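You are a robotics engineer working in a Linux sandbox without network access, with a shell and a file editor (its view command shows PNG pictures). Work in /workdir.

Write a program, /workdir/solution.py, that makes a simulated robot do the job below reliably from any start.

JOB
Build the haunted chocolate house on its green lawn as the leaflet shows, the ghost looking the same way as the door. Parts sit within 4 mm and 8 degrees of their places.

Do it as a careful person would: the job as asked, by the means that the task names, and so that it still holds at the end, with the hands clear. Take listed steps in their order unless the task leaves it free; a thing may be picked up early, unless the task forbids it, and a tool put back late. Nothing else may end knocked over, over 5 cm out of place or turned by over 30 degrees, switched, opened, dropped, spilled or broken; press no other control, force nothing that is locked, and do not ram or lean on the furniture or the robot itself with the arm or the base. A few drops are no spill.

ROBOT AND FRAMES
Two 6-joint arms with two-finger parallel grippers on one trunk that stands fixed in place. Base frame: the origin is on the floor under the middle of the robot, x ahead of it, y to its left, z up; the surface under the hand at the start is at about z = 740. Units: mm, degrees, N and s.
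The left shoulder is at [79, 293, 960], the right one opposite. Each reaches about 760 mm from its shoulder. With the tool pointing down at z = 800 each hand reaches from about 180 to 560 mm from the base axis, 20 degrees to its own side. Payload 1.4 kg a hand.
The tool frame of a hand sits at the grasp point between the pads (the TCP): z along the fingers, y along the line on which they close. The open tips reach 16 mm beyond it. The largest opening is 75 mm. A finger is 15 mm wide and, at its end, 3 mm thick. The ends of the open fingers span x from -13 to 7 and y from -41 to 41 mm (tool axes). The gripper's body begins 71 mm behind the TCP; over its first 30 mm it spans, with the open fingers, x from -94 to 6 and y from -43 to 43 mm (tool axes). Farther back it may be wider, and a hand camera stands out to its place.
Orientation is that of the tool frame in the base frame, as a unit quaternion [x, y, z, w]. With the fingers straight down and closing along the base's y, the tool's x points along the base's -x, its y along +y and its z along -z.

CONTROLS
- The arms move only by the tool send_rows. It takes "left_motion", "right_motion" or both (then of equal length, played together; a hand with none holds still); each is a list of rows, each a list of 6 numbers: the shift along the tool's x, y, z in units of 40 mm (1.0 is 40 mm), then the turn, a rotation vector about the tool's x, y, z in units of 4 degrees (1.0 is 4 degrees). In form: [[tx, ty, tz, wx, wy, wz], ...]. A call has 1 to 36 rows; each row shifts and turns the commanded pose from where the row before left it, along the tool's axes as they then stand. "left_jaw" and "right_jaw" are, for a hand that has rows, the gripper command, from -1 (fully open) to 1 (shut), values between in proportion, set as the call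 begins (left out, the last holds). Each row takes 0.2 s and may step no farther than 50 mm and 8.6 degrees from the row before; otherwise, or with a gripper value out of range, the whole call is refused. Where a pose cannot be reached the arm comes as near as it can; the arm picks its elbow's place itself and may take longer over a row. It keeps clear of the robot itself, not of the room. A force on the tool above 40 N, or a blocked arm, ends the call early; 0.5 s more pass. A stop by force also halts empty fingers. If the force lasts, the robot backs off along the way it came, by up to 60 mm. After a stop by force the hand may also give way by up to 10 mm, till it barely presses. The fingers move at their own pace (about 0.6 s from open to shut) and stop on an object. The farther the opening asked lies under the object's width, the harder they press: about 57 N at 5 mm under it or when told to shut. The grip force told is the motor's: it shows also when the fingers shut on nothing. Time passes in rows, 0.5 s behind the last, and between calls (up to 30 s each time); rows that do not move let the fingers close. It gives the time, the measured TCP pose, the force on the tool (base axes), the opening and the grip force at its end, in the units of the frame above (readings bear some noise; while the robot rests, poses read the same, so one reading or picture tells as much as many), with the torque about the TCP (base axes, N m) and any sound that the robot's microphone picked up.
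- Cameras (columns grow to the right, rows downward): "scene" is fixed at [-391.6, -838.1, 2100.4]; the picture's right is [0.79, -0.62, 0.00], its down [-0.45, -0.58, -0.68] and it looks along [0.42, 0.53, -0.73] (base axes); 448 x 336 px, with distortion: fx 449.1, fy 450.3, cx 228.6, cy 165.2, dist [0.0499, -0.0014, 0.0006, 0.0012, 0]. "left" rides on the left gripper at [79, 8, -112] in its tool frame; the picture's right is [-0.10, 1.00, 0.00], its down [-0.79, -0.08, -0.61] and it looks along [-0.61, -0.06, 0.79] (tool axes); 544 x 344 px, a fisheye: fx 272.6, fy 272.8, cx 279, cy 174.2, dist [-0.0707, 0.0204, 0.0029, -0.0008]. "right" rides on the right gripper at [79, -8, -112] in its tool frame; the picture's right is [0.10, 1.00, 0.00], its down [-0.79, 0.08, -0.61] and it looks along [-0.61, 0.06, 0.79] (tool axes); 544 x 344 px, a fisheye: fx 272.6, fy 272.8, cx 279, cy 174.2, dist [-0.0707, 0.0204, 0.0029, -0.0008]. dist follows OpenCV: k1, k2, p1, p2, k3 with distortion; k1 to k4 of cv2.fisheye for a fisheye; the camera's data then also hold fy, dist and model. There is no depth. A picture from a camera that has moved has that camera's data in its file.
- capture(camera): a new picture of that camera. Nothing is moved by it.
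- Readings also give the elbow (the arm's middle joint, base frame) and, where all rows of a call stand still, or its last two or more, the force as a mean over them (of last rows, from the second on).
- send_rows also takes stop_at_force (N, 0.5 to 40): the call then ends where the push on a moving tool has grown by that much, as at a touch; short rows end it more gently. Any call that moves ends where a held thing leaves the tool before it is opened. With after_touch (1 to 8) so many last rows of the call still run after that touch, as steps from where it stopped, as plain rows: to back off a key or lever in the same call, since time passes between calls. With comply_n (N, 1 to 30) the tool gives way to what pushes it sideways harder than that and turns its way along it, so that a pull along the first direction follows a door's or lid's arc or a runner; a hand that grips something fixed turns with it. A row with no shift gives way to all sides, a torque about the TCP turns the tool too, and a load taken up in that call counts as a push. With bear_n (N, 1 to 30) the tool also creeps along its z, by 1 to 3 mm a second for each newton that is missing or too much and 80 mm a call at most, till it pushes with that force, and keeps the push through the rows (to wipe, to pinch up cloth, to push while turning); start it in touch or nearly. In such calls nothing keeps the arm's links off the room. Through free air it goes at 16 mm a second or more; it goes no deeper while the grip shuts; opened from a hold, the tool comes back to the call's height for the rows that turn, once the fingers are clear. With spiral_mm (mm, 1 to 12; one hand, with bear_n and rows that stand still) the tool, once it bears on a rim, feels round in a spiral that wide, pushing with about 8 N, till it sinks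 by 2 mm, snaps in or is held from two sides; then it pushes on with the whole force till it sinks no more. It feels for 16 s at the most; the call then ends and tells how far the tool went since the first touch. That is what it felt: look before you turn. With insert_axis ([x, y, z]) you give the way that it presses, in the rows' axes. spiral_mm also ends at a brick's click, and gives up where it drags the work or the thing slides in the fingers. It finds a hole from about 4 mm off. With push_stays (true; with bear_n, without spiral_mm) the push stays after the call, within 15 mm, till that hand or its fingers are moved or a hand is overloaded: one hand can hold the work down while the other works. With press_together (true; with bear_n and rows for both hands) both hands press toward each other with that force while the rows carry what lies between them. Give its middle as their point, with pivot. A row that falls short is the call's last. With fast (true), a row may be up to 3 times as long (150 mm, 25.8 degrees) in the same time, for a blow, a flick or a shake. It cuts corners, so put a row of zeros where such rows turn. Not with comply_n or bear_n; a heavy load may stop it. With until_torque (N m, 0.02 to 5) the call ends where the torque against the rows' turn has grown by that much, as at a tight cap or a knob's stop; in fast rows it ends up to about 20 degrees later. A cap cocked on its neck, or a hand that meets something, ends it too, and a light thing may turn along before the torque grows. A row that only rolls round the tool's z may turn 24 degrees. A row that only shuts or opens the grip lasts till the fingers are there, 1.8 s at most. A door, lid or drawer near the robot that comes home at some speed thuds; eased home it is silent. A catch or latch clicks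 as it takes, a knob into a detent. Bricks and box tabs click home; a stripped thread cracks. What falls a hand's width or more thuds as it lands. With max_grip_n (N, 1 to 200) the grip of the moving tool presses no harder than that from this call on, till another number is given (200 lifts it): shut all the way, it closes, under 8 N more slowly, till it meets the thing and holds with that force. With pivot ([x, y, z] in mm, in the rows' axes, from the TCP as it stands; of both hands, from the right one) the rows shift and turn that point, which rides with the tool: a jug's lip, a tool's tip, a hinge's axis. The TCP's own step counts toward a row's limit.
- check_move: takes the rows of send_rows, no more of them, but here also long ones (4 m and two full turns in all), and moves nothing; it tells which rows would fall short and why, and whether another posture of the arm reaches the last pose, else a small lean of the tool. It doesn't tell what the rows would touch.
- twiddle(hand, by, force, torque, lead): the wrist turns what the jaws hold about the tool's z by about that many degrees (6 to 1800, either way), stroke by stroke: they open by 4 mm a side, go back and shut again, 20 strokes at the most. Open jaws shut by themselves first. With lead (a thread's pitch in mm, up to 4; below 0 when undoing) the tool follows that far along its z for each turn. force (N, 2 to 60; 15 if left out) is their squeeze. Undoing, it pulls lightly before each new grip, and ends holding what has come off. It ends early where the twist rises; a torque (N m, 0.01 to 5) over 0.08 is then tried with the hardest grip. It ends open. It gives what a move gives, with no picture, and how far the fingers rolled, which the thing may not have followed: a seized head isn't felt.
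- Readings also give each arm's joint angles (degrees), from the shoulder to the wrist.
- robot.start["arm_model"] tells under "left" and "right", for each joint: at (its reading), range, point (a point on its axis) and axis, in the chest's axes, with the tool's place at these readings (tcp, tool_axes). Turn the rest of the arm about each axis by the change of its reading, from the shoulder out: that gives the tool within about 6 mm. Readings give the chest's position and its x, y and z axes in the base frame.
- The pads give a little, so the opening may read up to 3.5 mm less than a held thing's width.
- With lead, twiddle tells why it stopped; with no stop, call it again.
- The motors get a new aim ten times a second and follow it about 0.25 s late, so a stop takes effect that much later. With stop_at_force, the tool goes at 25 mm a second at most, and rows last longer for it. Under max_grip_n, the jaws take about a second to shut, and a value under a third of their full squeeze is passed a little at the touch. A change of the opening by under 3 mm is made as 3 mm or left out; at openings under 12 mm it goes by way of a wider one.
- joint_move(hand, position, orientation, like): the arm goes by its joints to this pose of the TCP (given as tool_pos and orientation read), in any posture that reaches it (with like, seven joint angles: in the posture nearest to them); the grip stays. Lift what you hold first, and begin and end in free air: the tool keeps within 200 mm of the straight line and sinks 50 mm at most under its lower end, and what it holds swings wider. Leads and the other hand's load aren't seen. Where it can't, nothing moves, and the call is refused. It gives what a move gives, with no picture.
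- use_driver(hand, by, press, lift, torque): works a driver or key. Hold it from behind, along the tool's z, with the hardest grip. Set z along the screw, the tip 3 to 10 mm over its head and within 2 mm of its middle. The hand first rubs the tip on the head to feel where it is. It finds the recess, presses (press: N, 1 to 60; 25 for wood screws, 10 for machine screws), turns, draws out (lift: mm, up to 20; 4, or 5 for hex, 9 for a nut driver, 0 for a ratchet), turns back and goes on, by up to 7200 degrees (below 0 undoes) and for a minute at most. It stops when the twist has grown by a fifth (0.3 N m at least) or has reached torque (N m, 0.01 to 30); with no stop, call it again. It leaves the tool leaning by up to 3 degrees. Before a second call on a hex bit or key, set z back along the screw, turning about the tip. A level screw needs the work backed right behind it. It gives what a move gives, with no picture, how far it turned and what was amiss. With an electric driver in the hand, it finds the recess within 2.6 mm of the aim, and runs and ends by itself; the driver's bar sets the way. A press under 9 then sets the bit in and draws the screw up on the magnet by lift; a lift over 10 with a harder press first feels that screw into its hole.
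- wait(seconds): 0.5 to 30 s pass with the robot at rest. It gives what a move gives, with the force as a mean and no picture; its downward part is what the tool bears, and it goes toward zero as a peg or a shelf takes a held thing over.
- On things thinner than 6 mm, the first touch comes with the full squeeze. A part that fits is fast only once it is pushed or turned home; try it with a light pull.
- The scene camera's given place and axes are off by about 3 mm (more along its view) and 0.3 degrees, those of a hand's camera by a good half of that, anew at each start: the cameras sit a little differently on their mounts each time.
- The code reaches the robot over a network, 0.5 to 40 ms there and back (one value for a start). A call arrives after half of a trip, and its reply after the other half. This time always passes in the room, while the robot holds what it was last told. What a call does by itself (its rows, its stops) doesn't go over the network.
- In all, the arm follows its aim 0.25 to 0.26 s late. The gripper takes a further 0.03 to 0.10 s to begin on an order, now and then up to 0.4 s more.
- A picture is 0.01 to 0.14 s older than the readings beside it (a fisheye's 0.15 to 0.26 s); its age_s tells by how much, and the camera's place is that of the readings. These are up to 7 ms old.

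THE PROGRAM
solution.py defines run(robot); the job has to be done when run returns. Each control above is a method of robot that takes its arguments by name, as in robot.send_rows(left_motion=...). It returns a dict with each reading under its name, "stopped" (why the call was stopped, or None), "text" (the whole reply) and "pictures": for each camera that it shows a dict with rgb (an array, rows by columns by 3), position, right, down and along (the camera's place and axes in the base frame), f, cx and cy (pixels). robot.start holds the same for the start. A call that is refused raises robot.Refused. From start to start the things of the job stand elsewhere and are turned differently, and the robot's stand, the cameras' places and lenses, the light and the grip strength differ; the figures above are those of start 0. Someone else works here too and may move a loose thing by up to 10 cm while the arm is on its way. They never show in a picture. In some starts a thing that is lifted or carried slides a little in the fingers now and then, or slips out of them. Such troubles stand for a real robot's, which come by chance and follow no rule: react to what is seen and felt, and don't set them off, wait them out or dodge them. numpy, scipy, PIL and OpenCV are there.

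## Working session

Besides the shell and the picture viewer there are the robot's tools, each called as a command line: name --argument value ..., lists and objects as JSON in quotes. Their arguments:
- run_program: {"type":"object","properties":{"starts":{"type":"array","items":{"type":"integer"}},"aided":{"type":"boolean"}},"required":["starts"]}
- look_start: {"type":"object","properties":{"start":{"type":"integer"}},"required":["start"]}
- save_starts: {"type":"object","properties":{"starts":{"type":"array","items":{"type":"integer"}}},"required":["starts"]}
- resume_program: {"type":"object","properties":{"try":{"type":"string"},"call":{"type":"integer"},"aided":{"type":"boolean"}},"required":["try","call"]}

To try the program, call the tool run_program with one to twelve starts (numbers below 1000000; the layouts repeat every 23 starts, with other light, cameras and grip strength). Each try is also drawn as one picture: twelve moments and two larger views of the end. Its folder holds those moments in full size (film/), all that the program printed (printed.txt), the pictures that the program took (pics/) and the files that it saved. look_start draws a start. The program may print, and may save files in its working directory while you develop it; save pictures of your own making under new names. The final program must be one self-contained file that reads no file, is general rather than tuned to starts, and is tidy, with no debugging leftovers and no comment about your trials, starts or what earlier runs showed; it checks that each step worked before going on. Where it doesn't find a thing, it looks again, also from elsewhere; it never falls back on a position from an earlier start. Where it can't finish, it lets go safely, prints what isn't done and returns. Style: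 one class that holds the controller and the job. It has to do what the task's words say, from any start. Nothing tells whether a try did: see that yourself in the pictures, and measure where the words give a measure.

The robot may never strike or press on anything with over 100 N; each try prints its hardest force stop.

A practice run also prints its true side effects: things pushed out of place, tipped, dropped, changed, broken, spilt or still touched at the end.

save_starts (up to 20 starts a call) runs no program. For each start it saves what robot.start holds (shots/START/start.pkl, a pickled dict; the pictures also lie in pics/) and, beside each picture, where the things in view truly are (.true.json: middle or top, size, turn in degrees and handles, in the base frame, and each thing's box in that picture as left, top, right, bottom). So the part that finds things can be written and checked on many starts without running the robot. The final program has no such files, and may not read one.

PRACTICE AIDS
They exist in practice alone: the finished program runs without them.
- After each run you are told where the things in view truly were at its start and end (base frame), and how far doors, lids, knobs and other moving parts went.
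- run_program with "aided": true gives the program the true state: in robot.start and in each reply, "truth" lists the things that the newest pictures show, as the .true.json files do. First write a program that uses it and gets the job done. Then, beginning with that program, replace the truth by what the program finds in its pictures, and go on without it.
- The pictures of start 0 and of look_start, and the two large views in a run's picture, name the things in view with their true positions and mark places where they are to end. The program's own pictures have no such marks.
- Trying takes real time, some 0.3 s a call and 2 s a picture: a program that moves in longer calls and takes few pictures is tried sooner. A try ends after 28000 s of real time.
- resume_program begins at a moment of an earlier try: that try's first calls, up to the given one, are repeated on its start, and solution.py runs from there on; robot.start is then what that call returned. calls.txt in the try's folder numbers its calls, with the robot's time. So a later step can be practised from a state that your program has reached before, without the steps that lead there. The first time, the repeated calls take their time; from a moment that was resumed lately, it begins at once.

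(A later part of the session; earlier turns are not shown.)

```bash
cd /workdir && cat src/dev.py; cat pt.py; cat ptall.sh; cat res.sh; cat ev.sh; head -c 700 src/p3.py
```

```text
# ================================================================ development add-on
import pickle, time, traceback, os
np.set_printoptions(precision=1, suppress=True, linewidth=200)


_print = print
def print(*a, **k):
    if LOG: 
        with open('log.txt', 'a') as f: _print(*a, file=f)
    else: _print(*a, **k)
LOG = False


class Proxy:
    def __init__(s, robot, n=0):
        s.r, s.start, s.Refused, s.n, s.log, s.truth = robot, robot.start, robot.Refused, n, [], None

    def __getattr__(s, name):
        def call(**k):
            reply = getattr(s.r, name)(**k)
            s.n += 1
            s.truth = reply.get('truth', s.truth)
            s.log.append((s.n, name, k, {a: b for a, b in reply.items() if a != 'pictures'}))
            return reply
        return call


def draw(view, scale=2):
    im = cv2.resize((255 * (view.rgb[:, :, ::-1] / 255.) ** .75).astype(np.uint8), None, fx=scale, fy=scale, interpolation=cv2.INTER_CUBIC)
    for line, m, q, left in getattr(view, 'fits', []):
        for u, n, mm, qq, l in zip(line.pixels, line.normals, m, q, left):
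            p = ((u + (mm - l) * n + .5) * scale - .5)
            c = (0, 255, 0) if qq > .12 and abs(l) < 1 else (0, 255, 255) if qq > .12 else (0, 0, 255)
            cv2.circle(im, (int(round(p[0] * 4)), int(round(p[1] * 4))), 4, c, -1, cv2.LINE_AA, 2)
    return im


class Dev(Builder):
    def say(s, *a):
        print('[%d %.1f]' % (s.robot.n, s.reply['t']), *a, flush=True)

    def checkpoint(s, tag):
        state = {k: v for k, v in vars(s).items() if k not in ('robot', 'reply')}
        state['reply'] = {k: v for k, v in s.reply.items() if k != 'pictures'}
        shapes = [t.shape for t in s.things]
        for t in s.things: t.shape = None
        pickle.dump(state, open('ck%03d_%s.pkl' % (s.robot.n, tag), 'wb'))
        for t, shape in zip(s.things, shapes): t.shape = shape

    def resume(s, path):
        vars(s).update(pickle.load(open(path, 'rb')))
        for t in s.things: t.shape = MODELS[t.kind]
        s.robot.n = int(os.path.basename(path)[2:].split('_')[0])

    def survey(s):
        if s.lawn.pose is None:
            super().survey()
            s.say('EDGE %.0f' % s.edge)
            s.checkpoint('survey')

    def play(s, arm, postures, gap=None, pressing=False, **options):
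        try:
            lag = super().play(arm, postures, gap, pressing, **options)
        except RuntimeError:
            s.say('STOP', arm.hand, s.reply[arm.hand + '_contact_force'], s.reply[arm.hand + '_joint angles'], str(s.reply.get('stopped'))[:200])
            raise
        h = arm.hand
        s.say('  play', h[0], len(postures), 'gap %.1f' % arm.gap, 'lag', s.read_tool(h)[:3, :3] @ lag[:3], lag[3:], 'F', s.reply[h + '_contact_force'],
              [l for l in s.reply['text'].split('\n') if 'sound' in l.lower() or 'short' in l.lower() or 'heard' in l.lower()] or '')
        return lag

    def make_view(s, arm, picture):
        if s.robot.n: s.checkpoint('look')
        return super().make_view(arm, picture)

    def look(s, arm, trusting=False):
        t = time.time()
        view = super().look(arm, trusting)
        cv2.imwrite('ov%03d.jpg' % s.robot.n, draw(view))
        s.say('  look', arm.hand[0], ' '.join('%s%s:%.0f/%d' % ('!' * bool(th.missed), th.kind[:4], 100 * th.support, th.shown) for th in s.things if th.shown and th.kind not in ('leaflet', 'fingertips')), '%.1fs' % (time.time() - t))
        for hand in s.arms.values():
            th = hand.held
            if th:
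                ok = getattr(s, 'aim', None) and s.known(s.aim[0])
                s.say('    in hand', as_step(th.pose @ hand.grasp.pose), *(['to seat', as_step(between(s.place(s.aim[0]) @ s.aim[1], s.place(th)))] if ok else []))
        return view

    def seek(s, thing, views):
        t, s.trusts = time.time(), []
        found = super().seek(thing, views)
        s.say('seek', thing.kind, ' '.join('%.2f' % v for v in s.trusts), found and as_step(thing.pose), '%.1fs' % (time.time() - t))
        return found

    def confirm(s, thing, views):
        s.trusts.append(super().confirm(thing, views))
        return s.trusts[-1]

    def rescue(s, thing):
        t = time.time()
        s.checkpoint('rescue')
        plan = super().rescue(thing)
        s.say('RESCUE', thing.kind, plan and plan.cost, '%.1fs' % (time.time() - t))
        return plan

    def lies_shown(s, thing, views):
        out = super().lies_shown(thing, views)
        s.scores = [g[0] for g in out]
        s.say('  colours', thing.kind, '%.2f' % s.scores[0], apply(out[0][1], thing.shape.middle)[0])
        return out

    def seek_fallen(s, thing, views):
        t, s.trusts = time.time(), []
        found = super().seek_fallen(thing, views)
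        s.say('seek fallen', thing.kind, ' '.join('%.2f' % v for v in s.scores), '|', ' '.join('%.2f' % v for v in s.trusts),
              found and (apply(thing.pose, thing.shape.middle)[0], 'tilt %.0f' % np.degrees(np.arccos(thing.pose[2, 2].clip(-1, 1)))), '%.1fs' % (time.time() - t),
              [(t['centre'], t['tilt']) for t in s.robot.truth or [] if thing.kind in t['name']])
        return found

    def take(s, plan):
        g = plan.grasp.pose
        s.aim = None
        s.say('TAKE', plan.thing.kind, plan.arm.hand, 'lean %.0f' % (np.degrees(np.arccos(-g[2, 2])) * np.sign(g[2, 0])), g[:3, 3], 'w', plan.grasp.width, 'gap', plan.gap, 'pinch' * plan.grasp.pinch, 'sink' * bool(plan.grasp.sink), 'over' * bool(s.holder()), 'cost %.1f' % plan.cost)
        return super().take(plan)

    def advance(s, thing):
        if len(s.parts) - len(s.parts_left()) >= getattr(s, 'until', 99): raise SystemError('enough')
        s.checkpoint('advance')
        super().advance(thing)
        if thing.parent is thing.base: s.tell_seat('PLACED', thing)

    def tell_seat(s, word, thing):
        seat = min(s.seats(thing), key=lambda seat: length(as_step(between(seat, thing.pose))[3:]))
        s.say(word, thing.kind, as_step(between(seat, thing.pose)), s.seated(thing))
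        if word == 'PLACED': s.tell_truth(thing)

    def check_house(s):
        s.checkpoint('check')
        s.say('CHECK')
        super().check_house()
        for thing in s.parts:
            if thing.parent is thing.base: s.tell_seat('  final', thing)

    def attempt(s, action, *arguments):
        def logged(*a):
            try: action(*a)
            except (ValueError, s.robot.Refused): print(traceback.format_exc()); raise
        return super().attempt(action if action == s.relax else logged, *arguments)

    def tell_truth(s, thing):
        T = s.robot.truth or []
        for lawn in [t for t in T if 'lawn' in t['name']]:
            pose = shift(*lawn['centre'][:2], TABLE) @ turn(Z, lawn['yaw'])
            for t in T:
                if thing.kind in t['name']:
                    p = apply(np.linalg.inv(pose), np.array(t['centre'], float))[0]
                    if abs(p[0]) < 150 and abs(p[1]) < 110:
                        s.say('   truth', t['name'], p, '%.1f' % ((t['yaw'] - lawn['yaw'] + 180) % 360 - 180), t['foot_top_z'])

    def drag(s, tray, path):
        if len(path) > 1:
            s.checkpoint('drag')
            s.say('DRAG', tray.kind, as_step(path[0])[[0, 1, 5]], '->', as_step(path[-1])[[0, 1, 5]], len(path))
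        done = super().drag(tray, path)
        if len(path) > 1: s.say('DRAGGED', done, as_step(tray.pose), tray.missed)
        return done

    def watch(s, arm, goal, ways):
        s.checkpoint('watch')
        t = time.time()
        super().watch(arm, goal, ways)
        if s.watcher:
            d = s.place(s.watcher.camera)[:3, 3] - apply(goal, arm.held.shape.middle)[0]
            s.say('  watch from %.0f side %.2f up %.2f' % (length(d), abs(unit(d) @ (goal @ np.linalg.inv(arm.held.pose))[:3, 1]), unit(d)[2]), '%.1fs' % (time.time() - t))
        else: s.say('NO WATCHER')

    def inspect(s, parts, view=None):
        super().inspect(parts, view)
        s.say('  inspected', ' '.join('%s%s:%.0f/%d' % ('!' * bool(th.missed), th.kind[:4], 100 * th.support, th.shown) for th in parts))

    def calibrate(s, view):
        super().calibrate(view)
        s.say('camera', view.arm.hand, (view.arm.camera.pose @ np.linalg.inv(view.arm.mount))[:3, 3], '%.2f' % s.tips.support)

    def insert(s, arm, base, seat):
        s.aim = base, seat
        s.checkpoint('insert')
        s.say('INSERT', arm.held.kind)
        return super().insert(arm, base, seat)

    def set_down(s, arm, base, seat):
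        s.aim = base, seat
        s.checkpoint('setdown')
        s.say('SET DOWN', arm.held.kind)
        return super().set_down(arm, base, seat)


def main(b):
    b.build()


def run(robot):
    global LOG
    LOG = True
    proxy = Proxy(robot)
    if len(robot.start.get('pictures') or {}) < 2:
        proxy.start = pickle.load(open('/workdir/shots/19/start.pkl', 'rb'))
    b = Dev(proxy)
    b.reply = robot.start
    t = time.time()
    try:
        main(b)
    except SystemError:
        pass
    except Exception:
        print(traceback.format_exc())
    _print('real %.0f s, cpu %.0f s, sim %.0f s, left %d' % (time.time() - t, time.process_time(), b.reply['t'], len(b.parts_left())))
    pickle.dump(b.robot.log, open('calls.pkl', 'wb'))
# planning-only test with a kinematic fake robot and true poses
import pickle,sys,time,os
for f in ('p1','p2','p3','p4'):
    src=(src if f!='p1' else '')+open(f'src/{f}.py').read()
open('/tmp/sol_pt.py','w').write(src); exec(compile(src,'/tmp/sol_pt.py','exec'))
from truth import truth
np.set_printoptions(precision=1,suppress=True,linewidth=200)
NAMES={'chocolate lawn':'lawn','slotted block':'block','purple roof':'roof','round tower':'tower','purple spire':'spire','chocolate ghost':'ghost','chocolate pumpkin':'pumpkin','leaflet':'leaflet'}
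def tpose(t): return shift(t['centre'][0],t['centre'][1],t['foot_top_z'][0])@turn(Z,t['yaw'])
EDGE=[180,280,180,280,180,280,230,280,230,180,180,330,180,330,280,180,280,280,230,230,180,330,180]
class Fake:
    Refused=ValueError
    def __init__(s,st):
        s.start=pickle.load(open(f'shots/{st}/start.pkl','rb'));s.d=dict(s.start);s.t=0;s.calls=0;s.d['stopped']=None;s.d['text']=''
        s.T={}
        for h in SIDE:
            s.T[h]=shift(*s.d[h+'_tool_pos']);s.T[h][:3,:3]=Rotation.from_quat(s.d[h+'_orientation']).as_matrix()
    def send_rows(s,**k):
        s.calls+=1
        for h in SIDE:
            if h+'_motion' not in k: continue
            for r in k[h+'_motion']:
                r=np.array(r)*ROW
                assert length(r[:3])<50 and length(r[3:])<8.6,r
                s.T[h]=s.T[h]@as_pose(r);s.t+=.2
                q=arm_joints(h,s.T[h])
                if not joint_room(q)>-2: print('   BAD',h,q)
            s.t+=.5
            s.d[h+'_tool_pos']=s.T[h][:3,3];s.d[h+'_orientation']=Rotation.from_matrix(s.T[h][:3,:3]).as_quat()
            if h+'_jaw' in k: s.d[h+'_finger_gap']=s.width-.5 if k[h+'_jaw']>.99 else (1-k[h+'_jaw'])*37.5
        return dict(s.d)
class B(Builder):
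    pics=0
    def look(s,arm,trusting=False):
        if not s.resting: s.robot.t+=.5;s.resting=True
        s.pics+=1
        return 1
    def track(s,view,th): th.shown,th.support=50,.9
    def find_face(s,g): g.face[90]=5
    def try_fit(s,*a): return .9
    def find_edge(s,views): s.edge=EDGE[s.st]+4
    def watch(s,arm,goal,ways):
        super().watch(arm,goal,ways)
        if s.watcher:
            d = s.place(s.watcher.camera)[:3, 3] - apply(goal, arm.held.shape.middle)[0]
            s.w.append('%s%.0f/%.1f'%(arm.held.kind[:2],length(d),abs(unit(d) @ (goal @ np.linalg.inv(arm.held.pose))[:3, 1])))
        else: s.w.append(arm.held.kind[:2]+'NONE')
    def make_view(s,*a): return 1
    def calibrate(s,*a): pass
    def seek(s,th,views):
        T=[t for t in s.T if NAMES.get(t['name'])==th.kind]
        if T: s.reset(th,None,tpose(T[0]),spread(1,1,1,1,1,1))
        elif th.kind=='block': s.reset(th,None,shift(505,455,740)@turn(Z,-100),spread(1,1,1,1,1,1))
        elif th.kind=='leaflet': s.reset(th,None,shift(EDGE[s.st]+590,s.lawn.pose[1,3]-35,740)@turn(Z,-92),spread(1,1,1,1,1,1))
        th.face[90]=5
        return True
    def suppose(s,th,*a):
        f=th.face;super().suppose(th,*a);th.face=f
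    def take(s,plan):
        s.last=plan.thing;s.robot.width=plan.grasp.width;g=plan.grasp.pose
        lean=np.degrees(np.arccos(-g[2,2]))*np.sign(g[2,0])
        s.o.append('%s:%s%+.0f%s/%.0f c%.1f'%(plan.thing.kind[:4],plan.arm.hand[0],lean,'E' if plan.grasp.width==72 else '',plan.start.gap-plan.grasp.width,plan.cost))
        super().take(plan)
    def play(s,arm,postures,gap=None,**k):
        P=np.array(postures)
        for th in s.parts:
            if th.parent is th.base and not s.in_hand(th) and th.kind in ('roof','door gable','tombstone','pumpkin','tower') and th is not s.last:
                c=s.clearance(arm,P,max(arm.gap,gap or 0) if len(P)==1 else arm.gap,[(th.shape,s.place(th))])
                tools=s.tool_at(arm,P);pts=apply(tools,HAND[:,:3]+HAND[:,4:]*[0,(max(arm.gap,gap or 0) if len(P)==1 else arm.gap)/2,0])
                c=(distances([(th.shape,s.place(th))],pts)-HAND[:,3]).min()
                key=s.last.kind[:3]+'>'+th.kind[:3]
                if c<6 and key!='spi>tow': s.c[key]=min(s.c.get(key,9),c)
        if os.environ.get('V'): print('play',arm.hand,len(P),P[-1],joint_room(P).min())
        return super().play(arm,postures,gap,**k)
    def attempt(s,action,*a):
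        def logged(*a):
            try: action(*a)
            except Exception:
                if os.environ.get('V'): import traceback;traceback.print_exc(file=sys.stdout);sys.exit()
                raise
        return super().attempt(action if action==s.relax else logged,*a)
    def drag(s,tray,path):
        if len(path)>1:
            d=(path[-1]-path[0])[:2,3];s.o.append('DRAG %s%s'%(tray.kind,np.r_[d,as_step(between(path[0],path[-1]))[5]].round()))
        done=super().drag(tray,path)
        if len(path)>1 and not done: s.o.append('FAILED')
        return done
if __name__=='__main__':
  for st in map(int,sys.argv[1:]):
    r=Fake(st);b=B(r);b.T=truth(st);b.o=[];b.w=[];b.c={};b.last=None;b.st=st;t0=time.time()
    if os.environ.get('NOISE'):
        rng=np.random.default_rng(st+int(os.environ['NOISE']))
        for a in b.arms.values(): a.offsets=rng.normal(0,2,6);a.base.pose=as_pose(rng.normal(0,1,6)*[7,5,5,.3,.3,.3])
    b.build()
    print(st,'sim %.0f s, %d calls, %d pics, cpu %.0f'%(r.t,r.calls,b.pics,time.time()-t0),' '.join(o for o in b.o if not (o[4]==':' and float(o.split('c')[-1])<5.2 and o[:4] not in ('tomb','roof'))),'takes',sum(o[4]==':' for o in b.o),'|',*['%s%.0f'%kv for kv in b.c.items()],'|',*b.w,flush=True)
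#!/bin/bash
export OMP_NUM_THREADS=1 OPENBLAS_NUM_THREADS=1
mkdir -p /tmp/pt; echo $@ | tr ' ' '\n' | xargs -P 2 -I{} sh -c 'timeout 250 python3 pt.py {} > /tmp/pt/{}.txt 2>&1 || echo {} TIMEOUT/ERR >> /tmp/pt/{}.txt'
for s in $@; do uniq -c /tmp/pt/$s.txt | tail -12 | cut -c6-; done
#!/bin/bash
# ./res.sh RUN CKNAME [python statement run after resuming]
cd /workdir; ls runs/$1/$2* | head -3
f=$(ls /workdir/runs/$1/$2* | head -1)
printf 'def main(b):\n    b.resume("%s")\n    %s\n    b.build()\n' "$f" "${3:-pass}" > /tmp/xres.py
./build.sh dev /tmp/xres.py && python3 -c "import ast;ast.parse(open('solution.py').read())"
#!/bin/bash
# troubles only
for r in "$@"; do echo "== $r"; grep -E 'Trouble|STOP|DRAG|PLACED.*False|final.*False|DRAGGED False|NO WATCH|Traceback|Error|CHECK|Not done' runs/$r/log.txt | grep -v 'DRAGGED True' | sed -E 's/ +/ /g; s/\[ /[/g; s/\.[0-9]\]/]/; s/Trouble: //' | uniq -c | sed -E 's/^ +1 //' | cut -c1-150; done

    def look(self, arm, trusting=False):
        """Takes a picture at rest and follows every thing that it should show.

        A trusting look refines what another has just made sure of.
        """
        if not self.resting:
            self.take_readings(self.robot.wait(seconds=0.5))
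            self.resting = True
        view = self.make_view(arm, self.robot.capture(camera=arm.hand)['pictures'][arm.hand])
        for thing in self.things:
            if thing is not self.leaflet and self.known(thing) and (thing.parent is None or self.in_hand(thing)):
                self.try_fit(view, thing, 0.45) if trusting else self.track(view, thing)
        return view

    def holder(self):
 
```

```bash
cd /workdir && export OMP_NUM_THREADS=1 OPENBLAS_NUM_THREADS=1 && mkdir -p old/src_c10 && cp src/*.py old/src_c10/ && python3 - <<'E'
s=open('pt.py').read()
s=s.replace("def play(s,arm,postures,gap=None,**k):","def play(s,arm,postures,gap=None,pressing=False,**k):").replace("return super().play(arm,postures,gap,**k)","return super().play(arm,postures,gap,pressing,**k)")
s=s.replace("plan.start.gap","plan.gap")
s=s.replace("    def take(s,plan):\n        s.last=plan.thing;s.robot.width=plan.grasp.width;","    def take(s,plan):\n        s.last=plan.thing;s.robot.width=plan.grasp.width;")
open('pt.py','w').write(s)
E
time ./ptall.sh 0 1 2 3 4 5 6 7 8 9 10 11 12 13 14 15 16 17 18 19 20 21 22 | cut -c1-260
```

```text
 1 0 sim 469 s, 169 calls, 139 pics, cpu 15 side:l-8/24 c6.0 side:l-16/24 c6.4 moon:l-16/24 c6.7 door:l-16/24 c6.5 roof:r-40/24 c8.8 towe:r-16/24 c6.2 spir:r-24/24 c10.5 tomb:l-56/24 c9.6 tomb:l+8/24 c8.1 pump:r+24/24 c8.9 ghos:l-8/24 c6.8 takes 11 | | si350/0
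 1 1 sim 545 s, 200 calls, 155 pics, cpu 16 DRAG lawn[-80.   0. -80.] lawn:l-32/17 c7.2 side:l-8/24 c6.1 side:l-16/24 c6.7 DRAG block[-120.    0.    0.] bloc:l+0/5 c7.6 moon:l+16/24 c6.9 door:l+0/24 c6.5 DRAG block[80.  0.  0.] bloc:l+0/5 c7.5 DRAG block[40.  
 1 2 sim 497 s, 183 calls, 147 pics, cpu 14 side:l+0/24 c6.0 side:l+0/16 c6.3 DRAG block[-60.   0.   0.] bloc:l+0/5 c7.5 moon:l-16/24 c6.6 door:l-8/24 c6.5 DRAG block[60.  0.  0.] bloc:l+0/5 c7.5 roof:l-48/24 c9.2 towe:l-24/24 c8.9 spir:l-40/24 c9.9 tomb:l+24/
 1 3 sim 480 s, 168 calls, 139 pics, cpu 17 side:l-8/24 c6.0 side:l-16/24 c6.4 moon:l+16/24 c6.9 door:l+0/24 c6.7 roof:r-56/24 c8.9 towe:r-16/24 c6.2 spir:l-48/24 c9.7 tomb:l-56/24 c9.9 tomb:l+8/24 c8.2 pump:r+16/24 c7.4 ghos:r-8/24 c7.4 takes 11 | gho>roo5 gh
 1 4 sim 506 s, 174 calls, 143 pics, cpu 19 DRAG lawn[-40.   0.  60.] lawn:l+0/17 c6.2 side:l+0/24 c6.0 side:l+0/16 c6.3 moon:l-16/24 c6.5 door:l-16/24 c6.5 roof:r-16/24 c6.3 towe:r-16/24 c6.1 spir:l+0/24 c8.8 tomb:l+24/24 c7.4 tomb:l-8/24 c9.0 pump:l+0/24 c8.
 1 5 sim 493 s, 174 calls, 143 pics, cpu 12 DRAG lawn[-120.    0.   -0.] lawn:l-32/17 c7.1 side:l-8/24 c6.0 side:l-16/24 c6.5 moon:l-40/24 c8.2 door:l+8/24 c7.3 roof:r-48/24 c8.1 towe:l-16/24 c6.1 spir:l+8/24 c9.7 tomb:l+16/24 c7.9 tomb:l+0/24 c7.3 pump:l+0/24
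 1 6 sim 496 s, 177 calls, 143 pics, cpu 16 DRAG lawn[-80. -40. -80.] lawn:l+0/17 c6.4 side:l-8/24 c6.1 side:l+0/16 c6.4 moon:l-16/24 c6.5 door:l-16/24 c6.5 roof:r-48/24 c8.1 towe:r-16/24 c6.1 spir:l+0/24 c8.9 tomb:l+24/24 c7.4 tomb:l-16/24 c10.5 pump:l+0/24 c
 1 7 sim 515 s, 187 calls, 150 pics, cpu 17 DRAG lawn[-80. -40.   0.] lawn:l+0/17 c6.2 side:l-8/24 c6.1 side:l+0/16 c6.3 moon:l-32/24 c7.3 door:l-16/24 c6.5 roof:r-48/24 c8.0 towe:r-24/24 c6.4 spir:r-32/24 c10.1 tomb:l+24/24 c7.6 tomb:l-16/24 c10.5 pump:r-8/24
 1 8 sim 535 s, 195 calls, 154 pics, cpu 21 side:l+0/24 c6.0 side:l+0/16 c6.6 DRAG block[-80. -20.  10.] bloc:l+0/5 c7.6 moon:l-16/24 c6.6 door:l-16/24 c6.5 DRAG block[ 80.  20. -10.] bloc:l+0/5 c7.6 roof:l-32/24 c6.9 towe:l-48/24 c9.4 spir:l-32/24 c10.1 tomb:
 1 9 sim 471 s, 166 calls, 139 pics, cpu 18 side:l+0/24 c6.0 side:l+0/16 c6.4 moon:l-8/24 c6.7 door:l+0/24 c6.4 roof:r-40/24 c7.7 towe:r-16/24 c6.2 spir:r-24/24 c10.5 tomb:l+32/24 c12.1 tomb:l+8/24 c8.3 pump:r+24/24 c8.1 ghos:r+8/24 c7.5 takes 11 | tom>roo2 gh
 1 10 sim 472 s, 174 calls, 143 pics, cpu 16 DRAG lawn[-40. -40. -20.] lawn:l+0/17 c6.3 side:l-8/24 c6.2 side:l+0/16 c6.3 moon:l-16/24 c6.5 door:l+0/24 c6.7 roof:r-16/24 c6.2 towe:r-8/24 c6.0 spir:r+0/24 c9.0 tomb:l+24/24 c7.7 tomb:l+8/24 c8.3 pump:r-8/24 c16.
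 1 11 sim 562 s, 201 calls, 155 pics, cpu 17 DRAG lawn[-80. -40. 160.] lawn:l-8/17 c6.4 DRAG lawn[-40.   0.  40.] lawn:l-8/17 c6.4 side:l-8/24 c6.1 side:l-16/24 c6.6 DRAG block[-100.   20.   80.] bloc:l+8/5 c17.7 moon:l-24/24 c6.9 door:l-16/24 c6.5 DRAG block[
 1 12 sim 483 s, 173 calls, 135 pics, cpu 16 DRAG lawn[-80. -40.  80.] lawn:l-8/5 c8.1 side:l-8/24 c6.0 side:l+0/16 c6.4 moon:l-16/24 c6.7 door:l-16/24 c6.5 roof:l+40/24 c8.7 towe:r-16/24 c6.2 spir:r-24/24 c10.5 tomb:l+24/24 c7.9 tomb:l+0/24 c7.5 pump:l+16/24 
 1 13 sim 503 s, 174 calls, 143 pics, cpu 12 DRAG lawn[-80. -40.   0.] lawn:l-8/17 c6.2 side:l-16/24 c6.4 side:l-16/24 c6.6 moon:l-56/24 c9.6 door:l-40/24 c7.6 roof:l-56/24 c9.2 towe:r-32/24 c6.9 spir:l+0/24 c9.1 tomb:l-48/24 c11.7 tomb:l+8/24 c12.2 pump:l+0/2
 1 14 sim 537 s, 195 calls, 151 pics, cpu 16 DRAG lawn[-40.  40.  80.] lawn:l-8/17 c6.2 side:l-8/24 c6.2 side:l+0/16 c6.4 DRAG block[-40.   0. -20.] bloc:l+0/5 c7.5 moon:l-16/24 c6.6 door:l-16/24 c6.5 DRAG block[40.  0. 20.] bloc:l+0/5 c7.5 roof:r-48/24 c8.3 t
 1 15 sim 477 s, 166 calls, 139 pics, cpu 13 side:l-8/24 c6.0 side:l+0/16 c6.3 moon:l-8/24 c6.5 door:l-8/24 c6.4 roof:l-40/24 c7.4 towe:l+0/24 c6.0 spir:r-48/24 c9.5 tomb:l+24/24 c7.3 tomb:l+0/24 c9.8 pump:l+0/24 c8.9 ghos:l-16/24 c7.7 takes 11 | gho>tow4 | si
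 1 16 sim 577 s, 215 calls, 162 pics, cpu 18 DRAG lawn[-40.  40.  60.] lawn:r-8/17 c6.6 side:l-8/24 c6.4 side:l-16/24 c6.5 DRAG block[-120.   20.   -0.] bloc:l-8/5 c7.5 moon:l-16/24 c6.2 moon:r-40/24 c7.8 door:l-16/24 c6.6 DRAG block[ 80. -20.   0.] bloc:l-8/5
 1 17 sim 547 s, 201 calls, 155 pics, cpu 16 DRAG lawn[-40. -40. 140.] lawn:l-40/5 c9.9 DRAG lawn[-40.   0.  20.] lawn:l-40/17 c7.7 side:l-8/24 c6.1 side:l+16/16 c7.2 DRAG block[-40.   0.  20.] bloc:l+0/5 c7.5 moon:l-24/24 c6.9 door:l-16/24 c6.5 DRAG block[ 40
 1 18 sim 461 s, 166 calls, 139 pics, cpu 14 side:l-8/24 c6.1 side:l+0/16 c6.3 moon:l-40/24 c8.4 door:l+0/24 c6.7 roof:r-32/24 c7.2 towe:r-16/24 c6.2 spir:r-32/24 c10.1 tomb:l+24/24 c7.5 tomb:l+0/24 c9.8 pump:l+0/24 c9.0 ghos:l+16/24 c7.0 takes 11 | | si440/0.
 1 19 sim 470 s, 169 calls, 139 pics, cpu 14 side:l-8/24 c6.1 side:l-16/16 c6.6 moon:l-16/24 c6.9 door:l-8/24 c6.5 roof:r-32/24 c7.0 towe:r-16/24 c6.3 spir:l-32/24 c10.1 tomb:l-48/24 c12.4 tomb:l+16/24 c8.8 pump:l+16/24 c9.1 ghos:r-24/24 c7.4 takes 11 | tom>ro
 1 20 sim 479 s, 174 calls, 143 pics, cpu 16 DRAG lawn[-40.   0. -20.] lawn:l-16/17 c6.6 side:l+0/24 c5.9 side:l+0/16 c6.3 moon:l-16/24 c6.5 door:l-16/24 c6.4 roof:r-24/24 c6.4 towe:r-24/24 c6.8 spir:l-24/24 c10.5 tomb:l+24/24 c7.3 tomb:l+0/24 c7.3 pump:l+0/24
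 1 21 sim 549 s, 203 calls, 158 pics, cpu 17 DRAG lawn[-40.   0.  -0.] lawn:l-32/17 c7.1 side:l+0/24 c6.0 side:l+0/16 c6.5 DRAG block[-60.  40.  70.] bloc:l+0/5 c7.6 moon:l-16/24 c6.5 door:l-16/24 c6.4 DRAG block[ 60. -40. -70.] bloc:l+0/5 c7.6 roof:r-56/24 c9
 1 22 sim 480 s, 174 calls, 143 pics, cpu 17 DRAG lawn[-80.  40.  40.] lawn:l+0/17 c6.2 side:l+0/24 c6.0 side:l+0/16 c6.3 moon:l-16/24 c6.4 door:l-16/24 c6.4 roof:r-24/24 c6.4 towe:r-16/24 c6.1 spir:l+0/24 c8.9 tomb:l+24/24 c7.3 tomb:l-16/24 c10.7 pump:l+0/24 
real	3m22.015s
user	6m16.707s
sys	0m6.471s
```

```bash
cd /workdir && export OMP_NUM_THREADS=1 OPENBLAS_NUM_THREADS=1 && cat > rt.py <<'E'
# offline rescue planning test: rt.py LAYOUT SEED [kinds]
import sys
args=sys.argv[1:]
exec(open('pt.py').read().split("if __name__")[0])
def rests(kind):
    sh=MODELS[kind]; vol=0; com=0
    for c,_ in sh.pieces[:sh.bodies]:
        h=ConvexHull(c); m=c.mean(0)
        for s in h.simplices:
            v=abs(np.linalg.det(c[s]-m))/6; vol+=v; com=com+v*(c[s].sum(0)+m)/4
    com/=vol; H=ConvexHull(sh.corners); out=[]
    for s,e in zip(H.simplices,H.equations):
        p=com-(com@e[:3]+e[3])*e[:3]; a,b,c=sh.corners[s]
        w=np.linalg.lstsq(np.c_[b-a,c-a],p-a,rcond=None)[0]
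        if w.min()>-1e-6 and w.sum()<1+1e-6:
            key=round(np.degrees(np.arccos(-e[2]))/6) if kind in ROUND else tuple(np.round(np.abs(e[:3])*[1,1,np.sign(e[2])],1))
            hgt=-(com@e[:3]+e[3])
            if all(key!=k for k,_,_ in out) and not (kind not in LOOSE and abs(e[1])<.9):
                T=np.eye(4);T[:3,:3]=Rotation.align_vectors([(0,0,-1)],[e[:3]])[0].as_matrix()
                T[:3,3]=-T[:3,:3]@com+[0,0,hgt]
                out.append((key,T,hgt))
    return [T for _,T,_ in out if T[2,2]<.98]
class R(B):
    def rescue(s,th):
        t=time.time();p=super().rescue(th);s.o.append('rescue(%s,%.0fs)'%(p and round(p.cost,1),time.time()-t));return p
    def take(s,plan):
        s.last=plan.thing;s.robot.width=plan.grasp.width
        s.o.append('%s%s%s w%.0f c%.1f'%(plan.arm.hand[0],'P'*plan.grasp.pinch+'s'*bool(plan.grasp.sink),'O'*bool(s.holder()),plan.grasp.width,plan.cost))
        Builder.take(s,plan)
st,seed=int(args[0]),int(args[1]); rng=np.random.default_rng(seed*100+st)
r=Fake(st);b=R(r);b.T=truth(st);b.o=[];b.w=[];b.c={};b.last=None;b.st=st
b.survey()
import copy
for part in b.parts:
    if len(args)<3 or part.kind[:4] in args[2:]:
        while len(b.family(b.lawn))==1 and b.shift_lawn(): pass
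        for T in rests(part.kind):
            mem=b.remember(); stands=b.stands(part); 
            near=stands[length(stands[:,:2,3]-b.lawn.pose[:2,3])<330]
            b.o=[]
            for _ in range(50):
                pose=shift(*near[rng.integers(len(near))][:3,3])@turn(Z,rng.uniform(0,360))@T
                if distances(b.obstacles(part),apply(pose,SKINS[part.kind])).min()>15: break
            b.reset(part,None,pose,spread(1,1,1,1,1,1));t0=time.time()
            for n in range(6):
                part.attempts+=1
                b.attempt(b.advance,part)
                if b.seated(part): break
            print(st,part.kind,'tilt %.0f'%np.degrees(np.arccos(T[2,2])),pose[:2,3].round(),'OK' if b.seated(part) else 'FAIL',' | '.join(b.o),'%.0fs'%(time.time()-t0),flush=True)
            for a in b.arms.values(): a.held=None
            b.restore(mem);b.take_readings(b.reply);part.attempts=0
            for g in part.grasps: g.failures=0
    for n in range(8):
        if not b.seated(part): b.attempt(b.advance,part)
E
(timeout 500 python3 rt.py 0 0 > /tmp/rt0.txt 2>&1 &  timeout 500 python3 rt.py 7 0 > /tmp/rt1.txt 2>&1; wait); uniq -c /tmp/rt0.txt | cut -c6-200 | tail -40; uniq -c /tmp/rt1.txt | cut -c6-200| tail -40
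```

```text
 1 0 side wall tilt 90 [567.  76.] OK rescue(24.8,1s) | lPs w64 c24.8 | rO w8 c18.6 | DRAG lawn[-80. -40. -60.] | l w31 c8.1 | r w8 c6.8 5s
 1 0 side wall tilt 90 [270. -27.] OK rescue(12.0,1s) | rPs w64 c12.0 | lO w8 c5.9 2s
 1 0 moon gable tilt 90 [599. 369.] OK rescue(12.9,0s) | lPs w61 c12.9 | rO w8 c6.5 1s
 1 0 door gable tilt 90 [270. 288.] OK rescue(15.8,0s) | lPs w61 c15.8 | rO w8 c9.5 1s
 4 Trouble: there is no place for the roof
 1 0 roof tilt 150 [ 498. -162.] FAIL rescue(8.5,2s) | rP w5 c8.5 | lO w19 c2.4 2s
 4 Trouble: there is no place for the roof
 1 0 roof tilt 124 [ 460. -137.] FAIL rescue(8.9,1s) | rP w5 c8.9 | lO w19 c3.8 2s
 1 0 roof tilt 90 [ 409. -235.] OK l w26 c13.0 1s
 1 0 roof tilt 180 [ 400. -200.] OK rescue(9.2,1s) | lP w5 c9.2 | rO w19 c2.6 | l w19 c7.6 2s
 1 0 tower tilt 90 [221. 279.] OK rescue(9.3,1s) | lP w40 c9.3 | rO w40 c4.3 5s
 1 0 tower tilt 180 [ 240. -120.] OK rescue(8.8,3s) | rP w40 c8.8 | lO w40 c5.3 5s
 1 0 spire tilt 44 [254. 153.] OK l w46 c12.0 4s
 1 0 spire tilt 115 [297. 189.] OK rescue(8.2,1s) | rP w46 c8.2 | lO w46 c2.3 7s
 1 0 spire tilt 180 [ 480. -160.] OK rescue(10.0,2s) | lP w46 c10.0 | rO w46 c5.1 3s
 1 0 tombstone tilt 90 [579. 272.] OK rescue(21.9,2s) | lPs w30 c21.9 | rO w8 c17.0 | DRAG lawn[-80.   0.  20.] | FAILED | r w8 c5.9 | l w30 c9.6 7s
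 1 0 tombstone tilt 90 [617. 348.] OK rescue(23.0,1s) | lPs w30 c23.0 | rO w8 c17.5 | r w8 c5.9 | l w8 c8.5 9s
 1 0 pumpkin tilt 139 [609. -51.] OK rescue(8.3,0s) | rP w40 c8.3 | lO w40 c2.8 | r w40 c11.2 4s
 6 Trouble: no hand can pick up the pumpkin
 1 0 pumpkin tilt 65 [545. -92.] FAIL rescue(None,0s) | rescue(None,0s) | rescue(None,0s) | rescue(None,0s) | rescue(None,0s) | rescue(None,0s) 4s
 1 0 pumpkin tilt 111 [ 499. -126.] OK rescue(8.1,1s) | rP w40 c8.1 | lO w40 c3.7 | r w40 c8.2 6s
 6 Trouble: no hand can pick up the pumpkin
 1 0 pumpkin tilt 70 [545.  13.] FAIL rescue(None,0s) | rescue(None,0s) | rescue(None,0s) | rescue(None,0s) | rescue(None,0s) | rescue(None,0s) 3s
 1 0 pumpkin tilt 90 [ 421. -165.] OK rescue(9.3,1s) | rP w40 c9.3 | lO w40 c4.8 | l w40 c13.4 5s
 1 0 pumpkin tilt 180 [ 440. -160.] OK rescue(10.4,2s) | rP w40 c10.4 | lO w40 c7.0 | l w40 c13.4 4s
 1 0 ghost tilt 95 [ 385. -100.] OK rescue(11.5,3s) | rP w33 c11.5 | lO w31 c5.7 | l w31 c6.7 7s
 1 7 side wall tilt 90 [ 433. -155.] OK rescue(15.8,1s) | rPs w64 c15.8 | lO w8 c11.5 2s
 1 7 side wall tilt 90 [369. -90.] OK rescue(17.1,1s) | rPs w64 c17.1 | lO w72 c12.6 2s
 1 7 moon gable tilt 90 [395. -86.] OK rescue(9.8,1s) | rPs w61 c9.8 | lO w8 c3.9 2s
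 1 7 door gable tilt 90 [ 367. -106.] OK rescue(8.9,1s) | rPs w61 c8.9 | lO w8 c3.1 1s
 1 7 roof tilt 150 [ 583. -126.] OK rescue(11.2,1s) | rP w5 c11.2 | lO w19 c3.1 2s
 1 7 roof tilt 124 [ 605. -110.] OK rescue(10.6,0s) | rP w5 c10.6 | lO w19 c3.0 1s
 1 7 roof tilt 90 [ 588. -114.] OK l w26 c9.4 1s
 1 7 roof tilt 180 [ 600. -120.] OK rescue(10.0,1s) | rP w5 c10.0 | lO w19 c3.0 2s
 1 7 tower tilt 90 [462. -69.] OK rescue(7.9,1s) | rP w40 c7.9 | lO w40 c3.4 2s
 1 7 tower tilt 180 [ 520. -120.] OK rescue(8.5,1s) | rP w40 c8.5 | lO w40 c4.5 2s
 1 7 spire tilt 44 [ 559. -104.] OK r w46 c10.0 4s
 1 7 spire tilt 115 [519. -60.] OK rescue(9.0,1s) | rP w46 c9.0 | lO w46 c4.5 6s
 1 7 spire tilt 180 [ 600. -120.] OK rescue(8.9,1s) | rP w46 c8.9 | lO w46 c4.6 2s
 1 7 tombstone tilt 90 [354. -20.] OK rescue(19.5,2s) | rPs w30 c19.5 | lO w8 c14.9 | l w30 c7.4 4s
 1 7 tombstone tilt 90 [ 442. -101.] OK rescue(12.9,2s) | rPs w30 c12.9 | lO w8 c8.1 3s
 1 7 pumpkin tilt 139 [ 373. -125.] OK rescue(8.6,1s) | rP w40 c8.6 | lO w40 c4.2 2s
 1 7 pumpkin tilt 65 [575.  12.] OK l w40 c8.9 3s
 1 7 pumpkin tilt 111 [619. -88.] OK rescue(11.9,1s) | rP w40 c11.9 | lO w40 c5.8 | l w40 c9.0 6s
 4 Trouble: there is no place for the pumpkin
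 1 7 pumpkin tilt 70 [391. -62.] FAIL rescue(9.4,4s) | rP w40 c9.4 | lO w40 c4.9 5s
 1 7 pumpkin tilt 90 [498. -69.] OK rescue(13.1,1s) | rP w40 c13.1 | lO w40 c8.0 | l w40 c7.4 7s
 4 Trouble: there is no place for the pumpkin
 1 7 pumpkin tilt 180 [360. -40.] FAIL rescue(9.4,2s) | rP w40 c9.4 | lO w40 c6.0 3s
 1 7 ghost tilt 95 [396. -95.] OK rescue(8.7,3s) | rP w33 c8.7 | lO w31 c4.0 | l w31 c7.1 7s
```

```bash
cd /workdir && export OMP_NUM_THREADS=1 OPENBLAS_NUM_THREADS=1 && python3 slip.py 024 023 022 021 2>&1 | cut -c1-220 | tail -30; ls runs | tail -30 | tr '\n' ' '
```

```text
021_start20 369 tower grip at [ 327. -364.  837.] stop [56. 44. 81.] dt 3.7 ['row 4'] of 17 gap 9.9 []
     was [327.0, -362.0, 799.0] now [([316.0, -266.0, 760.0], 90, -167.0, [732.0, 787.0])] 
024_start28 218 door gable grip at [499. 488. 833.] stop [ 1.  0. 78.] dt 2.9 ['row 10'] of 10 gap 0.0 []
     was [497.0, 489.0, 807.0] now [] 
024_start29 600 ghost grip at [415. -50. 780.] stop [-1.  1. 53.] dt 2.0 ['row 8'] of 10 gap 10.5 []
     was [412.0, -41.0, 769.0] now [([412.0, -40.0, 769.0], 0, -86.0, [740.0, 798.0])] 
024_start29 637 ghost grip at [412. -46. 780.] stop [ 10.  29. 177.] dt 4.4 ['row 4'] of 19 gap 4.4 ['heard: thud']
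     was [412.0, -40.0, 769.0] now [] 
024_start30 288 tower grip at [ 481. -100.  850.] stop [ 0. -2. 79.] dt 2.8 ['row 10'] of 10 gap 18.7 []
     was [480.0, -112.0, 799.0] now [([541.0, -83.0, 760.0], 90, -64.0, [732.0, 787.0])] 
024_start31 330 spire grip at [351. -73. 760.] stop [ 1. -0. 36.] dt 1.7 ['row 7'] of 10 gap 29.7 []
     was [351.0, -70.0, 772.0] now [([344.0, -68.0, 772.0], 0, -166.0, [740.0, 805.0])] 
024_start31 611 ghost grip at [ 348. -228.  769.] stop [-22. 113.  76.] dt 5.8 ['row 16'] of 22 gap 12.4 []
     was [346.0, -230.0, 769.0] now [([285.0, -116.0, 755.0], 97, -124.0, [729.0, 780.0])] 
024_start34 441 tombstone grip at [492. 461. 785.] stop [ 0. -2. 60.] dt 2.1 ['row 9'] of 10 gap 9.9 []
     was [469.0, 409.0, 770.0] now [([485.0, 462.0, 770.0], 0, -106.0, [748.0, 792.0])] [([469.0, 409.0, 770.0], 0, -106.0, [748.0, 792.0])]
020_start2 021_start12 021_start13 021_start14 021_start15 021_start16 021_start17 021_start18 021_start19 021_start20 021_start21 021_start22 021_start3 022_start0 022_start19 022_start3 023_start0 024_start23 024_start24 024_start25 024_start26 024_start27 024_start28 024_start29 024_start30 024_start31 024_start32 024_start33 024_start34 025_start19 
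```

```bash
cd /workdir && export OMP_NUM_THREADS=1 OPENBLAS_NUM_THREADS=1 && cat > a.py <<'E'
import sys
sys.argv=['x','0','0','none']
src=open('rt.py').read().split("import copy")[0]
exec(src)
for part in b.parts:
    if part.kind=='pumpkin': break
    for n in range(8):
        if not b.seated(part): b.attempt(b.advance,part)
print(as_step(b.lawn.pose))
for T in rests('pumpkin'):
  for yaw in (0,90,200):
    pose=shift(545,-92,740)@turn(Z,yaw)@T
    b.reset(part,None,pose,spread(1,1,1,1,1,1))
    P=b.pinches(part)
    print('tilt %.0f'%np.degrees(np.arccos(T[2,2])),apply(pose,np.array([0,0,22.]))[0],len(P), sum(bool(b.berth(b.arms['right'],part,pose,p,False)) for p in P[::5]))
E
python3 a.py
```

```text
[ 433.  119.  740.   -0.   -0. -121.]
tilt 139 [545.3 -92.  759.7] 37 2
tilt 139 [545.  -91.7 759.7] 37 4
tilt 139 [544.7 -92.1 759.7] 37 0
tilt 65 [545.4 -92.1 759.1] 19 2
tilt 65 [545.1 -91.6 759.1] 19 2
tilt 65 [544.6 -92.1 759.1] 19 0
tilt 111 [545.4 -92.2 759.7] 19 2
tilt 111 [545.2 -91.6 759.7] 19 2
tilt 111 [544.6 -92.  759.7] 19 0
tilt 70 [544.6 -92.2 759. ] 18 1
tilt 70 [545.2 -92.4 759. ] 17 2
tilt 70 [545.3 -91.7 759. ] 18 1
tilt 90 [544.6 -92.2 759.5] 20 0
tilt 90 [545.2 -92.4 759.5] 19 0
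tilt 90 [545.3 -91.7 759.5] 20 2
tilt 180 [545.  -92.  763.6] 120 7
tilt 180 [545.  -92.  763.6] 120 1
tilt 180 [545.  -92.  763.6] 120 7
```

```bash
cd /workdir && export OMP_NUM_THREADS=1 OPENBLAS_NUM_THREADS=1 && python3 - <<'E'
from ed import F
F('p4').cut('''    def put(self, arm, base, seats):''','''        if seat is None:
            raise RuntimeError(f'there is no place''','''    def put(self, arm, base, seats):
        """Puts the held thing on one of these seats; failing that upright on the table, or there as it hangs."""
        thing, seat = arm.held, self.carry(arm, base, seats)
        hanging = DOWN @ thing.pose
        low = apply(hanging, thing.shape.corners)[:, 2].min()
        for attitude in np.eye(4), shift(*-apply(hanging, thing.shape.middle)[0, :2], -low) @ hanging:
            if seat is None:
                base, stands = None, self.alike(thing, self.stands(thing)[:, None]).reshape(-1, 4, 4) @ attitude
                rooms = joint_room(self.joints_for(arm, stands @ np.linalg.inv(thing.pose)))
                seat = self.carry(arm, None, stands[np.argsort(-rooms)[:60:2]])
''')
F('p2').sub('''    'pumpkin': [((0, 0, 22), (1, 0, 0), 39.5)],''','''    'pumpkin': [((0, 0, 22), (1, 0, 0), 39.5), ((0, 0, 23), (0.9, 0, 0.44), 38.5), ((0, 0, 23), (0.9, 0, -0.44), 38.5)],''')
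E
cat ed.py; sed -n '/def put(/,/def drag/p' src/p4.py
V= timeout 500 python3 rt.py 0 0 roof pump 2>&1 | uniq -c | cut -c6-200 &  timeout 500 python3 rt.py 7 0 pump 2>&1 | uniq -c | cut -c6-200; wait
```

```text
class F:
    def __init__(s,name): s.f=f'/workdir/src/{name}.py' if '.' not in name else name;s.p=open(s.f).read()
    def sub(s,a,b):
        assert s.p.count(a)==1,(a,s.p.count(a));s.p=s.p.replace(a,b);open(s.f,'w').write(s.p);return s
    def cut(s,a,b,new):
        i=s.p.index(a);j=s.p.index(b,i);s.p=s.p[:i]+new+s.p[j:];open(s.f,'w').write(s.p);return s
    def put(self, arm, base, seats):
        """Puts the held thing on one of these seats; failing that upright on the table, or there as it hangs."""
        thing, seat = arm.held, self.carry(arm, base, seats)
        hanging = DOWN @ thing.pose
        low = apply(hanging, thing.shape.corners)[:, 2].min()
        for attitude in np.eye(4), shift(*-apply(hanging, thing.shape.middle)[0, :2], -low) @ hanging:
            if seat is None:
                base, stands = None, self.alike(thing, self.stands(thing)[:, None]).reshape(-1, 4, 4) @ attitude
                rooms = joint_room(self.joints_for(arm, stands @ np.linalg.inv(thing.pose)))
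                seat = self.carry(arm, None, stands[np.argsort(-rooms)[:60:2]])
        if seat is None:
            raise RuntimeError(f'there is no place for the {arm.held.kind}')
        (self.insert if base and arm.held.kind in FOOT else self.set_down)(arm, base, seat)
        self.let_go(arm, base, seat)

    def drag(self, tray, path):
 1 0 roof tilt 150 [ 462. -162.] OK rescue(10.8,1s) | lP w5 c10.8 | rO w19 c4.5 | r w19 c8.9 3s
 1 0 roof tilt 124 [ 450. -168.] OK rescue(8.7,2s) | rP w5 c8.7 | lO w19 c3.6 2s
 4 Trouble: there is no place for the roof
 1 0 roof tilt 90 [ 434. -186.] FAIL rescue(7.2,1s) | rP w5 c7.2 | lO w19 c2.2 2s
 1 0 roof tilt 180 [ 400. -200.] OK rescue(9.5,1s) | lP w5 c9.5 | rO w19 c2.8 | r w26 c9.6 2s
 1 0 pumpkin tilt 139 [ 444. -107.] OK rescue(9.5,2s) | rP w40 c9.5 | lO w40 c5.1 | l w40 c11.6 6s
 1 0 pumpkin tilt 65 [ 539. -118.] OK r w40 c9.2 2s
 1 0 pumpkin tilt 111 [ 481. -140.] OK rescue(7.8,1s) | rP w40 c7.8 | lO w40 c3.7 | r w40 c10.4 5s
 6 Trouble: no hand can pick up the pumpkin
 1 0 pumpkin tilt 70 [618. 290.] FAIL rescue(None,2s) | rescue(None,2s) | rescue(None,2s) | rescue(None,2s) | rescue(None,2s) | rescue(None,2s) 24s
 1 0 pumpkin tilt 90 [ 377. -146.] OK rescue(8.7,3s) | rP w38 c8.7 | lO w40 c4.3 | r w40 c10.5 7s
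 1 0 pumpkin tilt 180 [600. -40.] OK rescue(10.7,2s) | lP w38 c10.7 | rO w40 c4.4 | r w40 c7.9 4s
 1 7 pumpkin tilt 139 [590. -30.] OK rescue(8.4,1s) | rP w40 c8.4 | lO w40 c2.8 1s
 6 Trouble: no hand can pick up the pumpkin
 1 7 pumpkin tilt 65 [520. -20.] FAIL rescue(None,6s) | rescue(None,5s) | rescue(None,6s) | rescue(None,6s) | rescue(None,6s) | rescue(None,6s) 35s
 1 7 pumpkin tilt 111 [557. -20.] OK rescue(9.6,1s) | rP w38 c9.6 | lO w40 c3.2 | l w40 c8.9 6s
 1 7 pumpkin tilt 70 [ 419. -126.] OK l w40 c8.4 2s
 6 Trouble: no hand can pick up the pumpkin
 1 7 pumpkin tilt 90 [617. -93.] FAIL rescue(None,1s) | rescue(None,1s) | rescue(None,2s) | rescue(None,1s) | rescue(None,1s) | rescue(None,2s) 28s
 1 7 pumpkin tilt 180 [ 360. -120.] OK rescue(9.3,2s) | rP w40 c9.3 | lO w40 c6.0 | l w40 c9.0 4s
```

```bash
cd /workdir && export OMP_NUM_THREADS=1 OPENBLAS_NUM_THREADS=1 && cat > a.py <<'E'
import sys
sys.argv=['x','0','0','roof']
src=open('rt.py').read()
src=src.replace("class R(B):","""class R(B):
    def berth(s,arm,thing,pose,grasp,placing):
        r=super().berth(arm,thing,pose,grasp,placing)
        if not r and not hasattr(grasp,'pinch') and pose[2,3]<741:
            tool=pose@grasp.pose;gap,room=s.opening(arm,thing,pose,grasp)
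            print('berth',joint_room(s.joints_for(arm,tool)),gap,room,tool[:3,3],tool[:3,2], s.way_out(arm,tool,gap,s.obstacles(thing)+s.bulk(thing,pose)) is None)
            s.k=getattr(s,'k',0)+1
            if s.k>8: sys.exit()
        return r
""")
exec(src)
E
python3 a.py
cat > a.py <<'E'
import sys
sys.argv=['x','7','0','none']
src=open('rt.py').read().split("import copy")[0]
exec(src)
for part in b.parts:
    if part.kind=='pumpkin': break
    for n in range(8):
        if not b.seated(part): b.attempt(b.advance,part)
print(as_step(b.lawn.pose))
for xy in ((520,-20),(617,-93)):
  for T in rests('pumpkin')[1::3]:
   for yaw in (0,90,200):
    pose=shift(*xy,740)@turn(Z,yaw)@T
    b.reset(part,None,pose,spread(1,1,1,1,1,1))
    P=b.pinches(part)
    out=[]
    for a in b.arms.values():
        reach=[p for p in P if joint_room(b.joints_for(a, np.array([shift(z=z) for z in (0, 2 * RISE)]) @ pose @ p.pose)).min()>3]
        ok=[p for p in reach if b.berth(a,part,pose,p,False)]
        out+=[len(reach),len(ok),sum(bool(b.meeting(a,part,p)) for p in ok[::3])]
    print(xy,'tilt %.0f'%np.degrees(np.arccos(T[2,2])),len(P),out, distances(b.obstacles(part),apply(pose,SKINS[part.kind])).min())
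E
python3 a.py
```

```text
berth -10.937558791302394 43.0 12.43 [ 400. -160.  821.] [-0.2  0.1 -1. ] True
berth -16.399810043262164 43.0 12.43 [ 320. -360.  821.] [-0.1  0.2 -1. ] True
berth -22.02412138051821 43.0 12.43 [ 360. -360.  821.] [-0.2 -0.1 -1. ] True
berth -29.406803797803747 43.0 12.43 [ 360. -320.  821.] [-0.2 -0.1 -1. ] True
berth -41.83487358851471 43.0 12.43 [ 320. -400.  821.] [-0.3  0.  -1. ] True
berth -44.08780527582093 43.0 12.43 [ 360. -360.  821.] [-0.2  0.1 -1. ] True
berth -44.33034664863081 43.0 12.43 [ 360. -400.  821.] [-0.3  0.  -1. ] True
berth -47.42107605993402 43.0 12.43 [ 280. -360.  821.] [-0.3  0.  -1. ] True
0 roof tilt 150 [ 462. -162.] OK rescue(10.8,1s) | lP w5 c10.8 | rO w19 c4.5 | r w19 c8.9 3s
0 roof tilt 124 [ 450. -168.] OK rescue(8.7,2s) | rP w5 c8.7 | lO w19 c3.6 2s
berth -35.67916979299102 43.0 12.43 [ 400. -160.  821.] [ 0.1 -0.1 -1. ] True
[444. 167. 740.   0.   0. 176.]
(520, -20) tilt 65 90 [12, 10, 0, 21, 18, 0] 53.18007
(520, -20) tilt 65 89 [23, 11, 0, 23, 20, 0] 57.11225
(520, -20) tilt 65 91 [24, 24, 0, 24, 19, 0] 56.64666
(520, -20) tilt 90 58 [10, 10, 0, 13, 13, 0] 56.762848
(520, -20) tilt 90 55 [8, 2, 0, 15, 9, 0] 54.758484
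(520, -20) tilt 90 57 [5, 3, 1, 13, 13, 0] 57.977097
(617, -93) tilt 65 91 [0, 0, 0, 11, 11, 0] 70.0
(617, -93) tilt 65 91 [0, 0, 0, 5, 5, 1] 70.0
(617, -93) tilt 65 91 [1, 1, 0, 15, 15, 0] 70.0
(617, -93) tilt 90 58 [0, 0, 0, 8, 8, 0] 70.0
(617, -93) tilt 90 58 [0, 0, 0, 2, 2, 0] 70.0
(617, -93) tilt 90 58 [0, 0, 0, 7, 7, 1] 70.0
```

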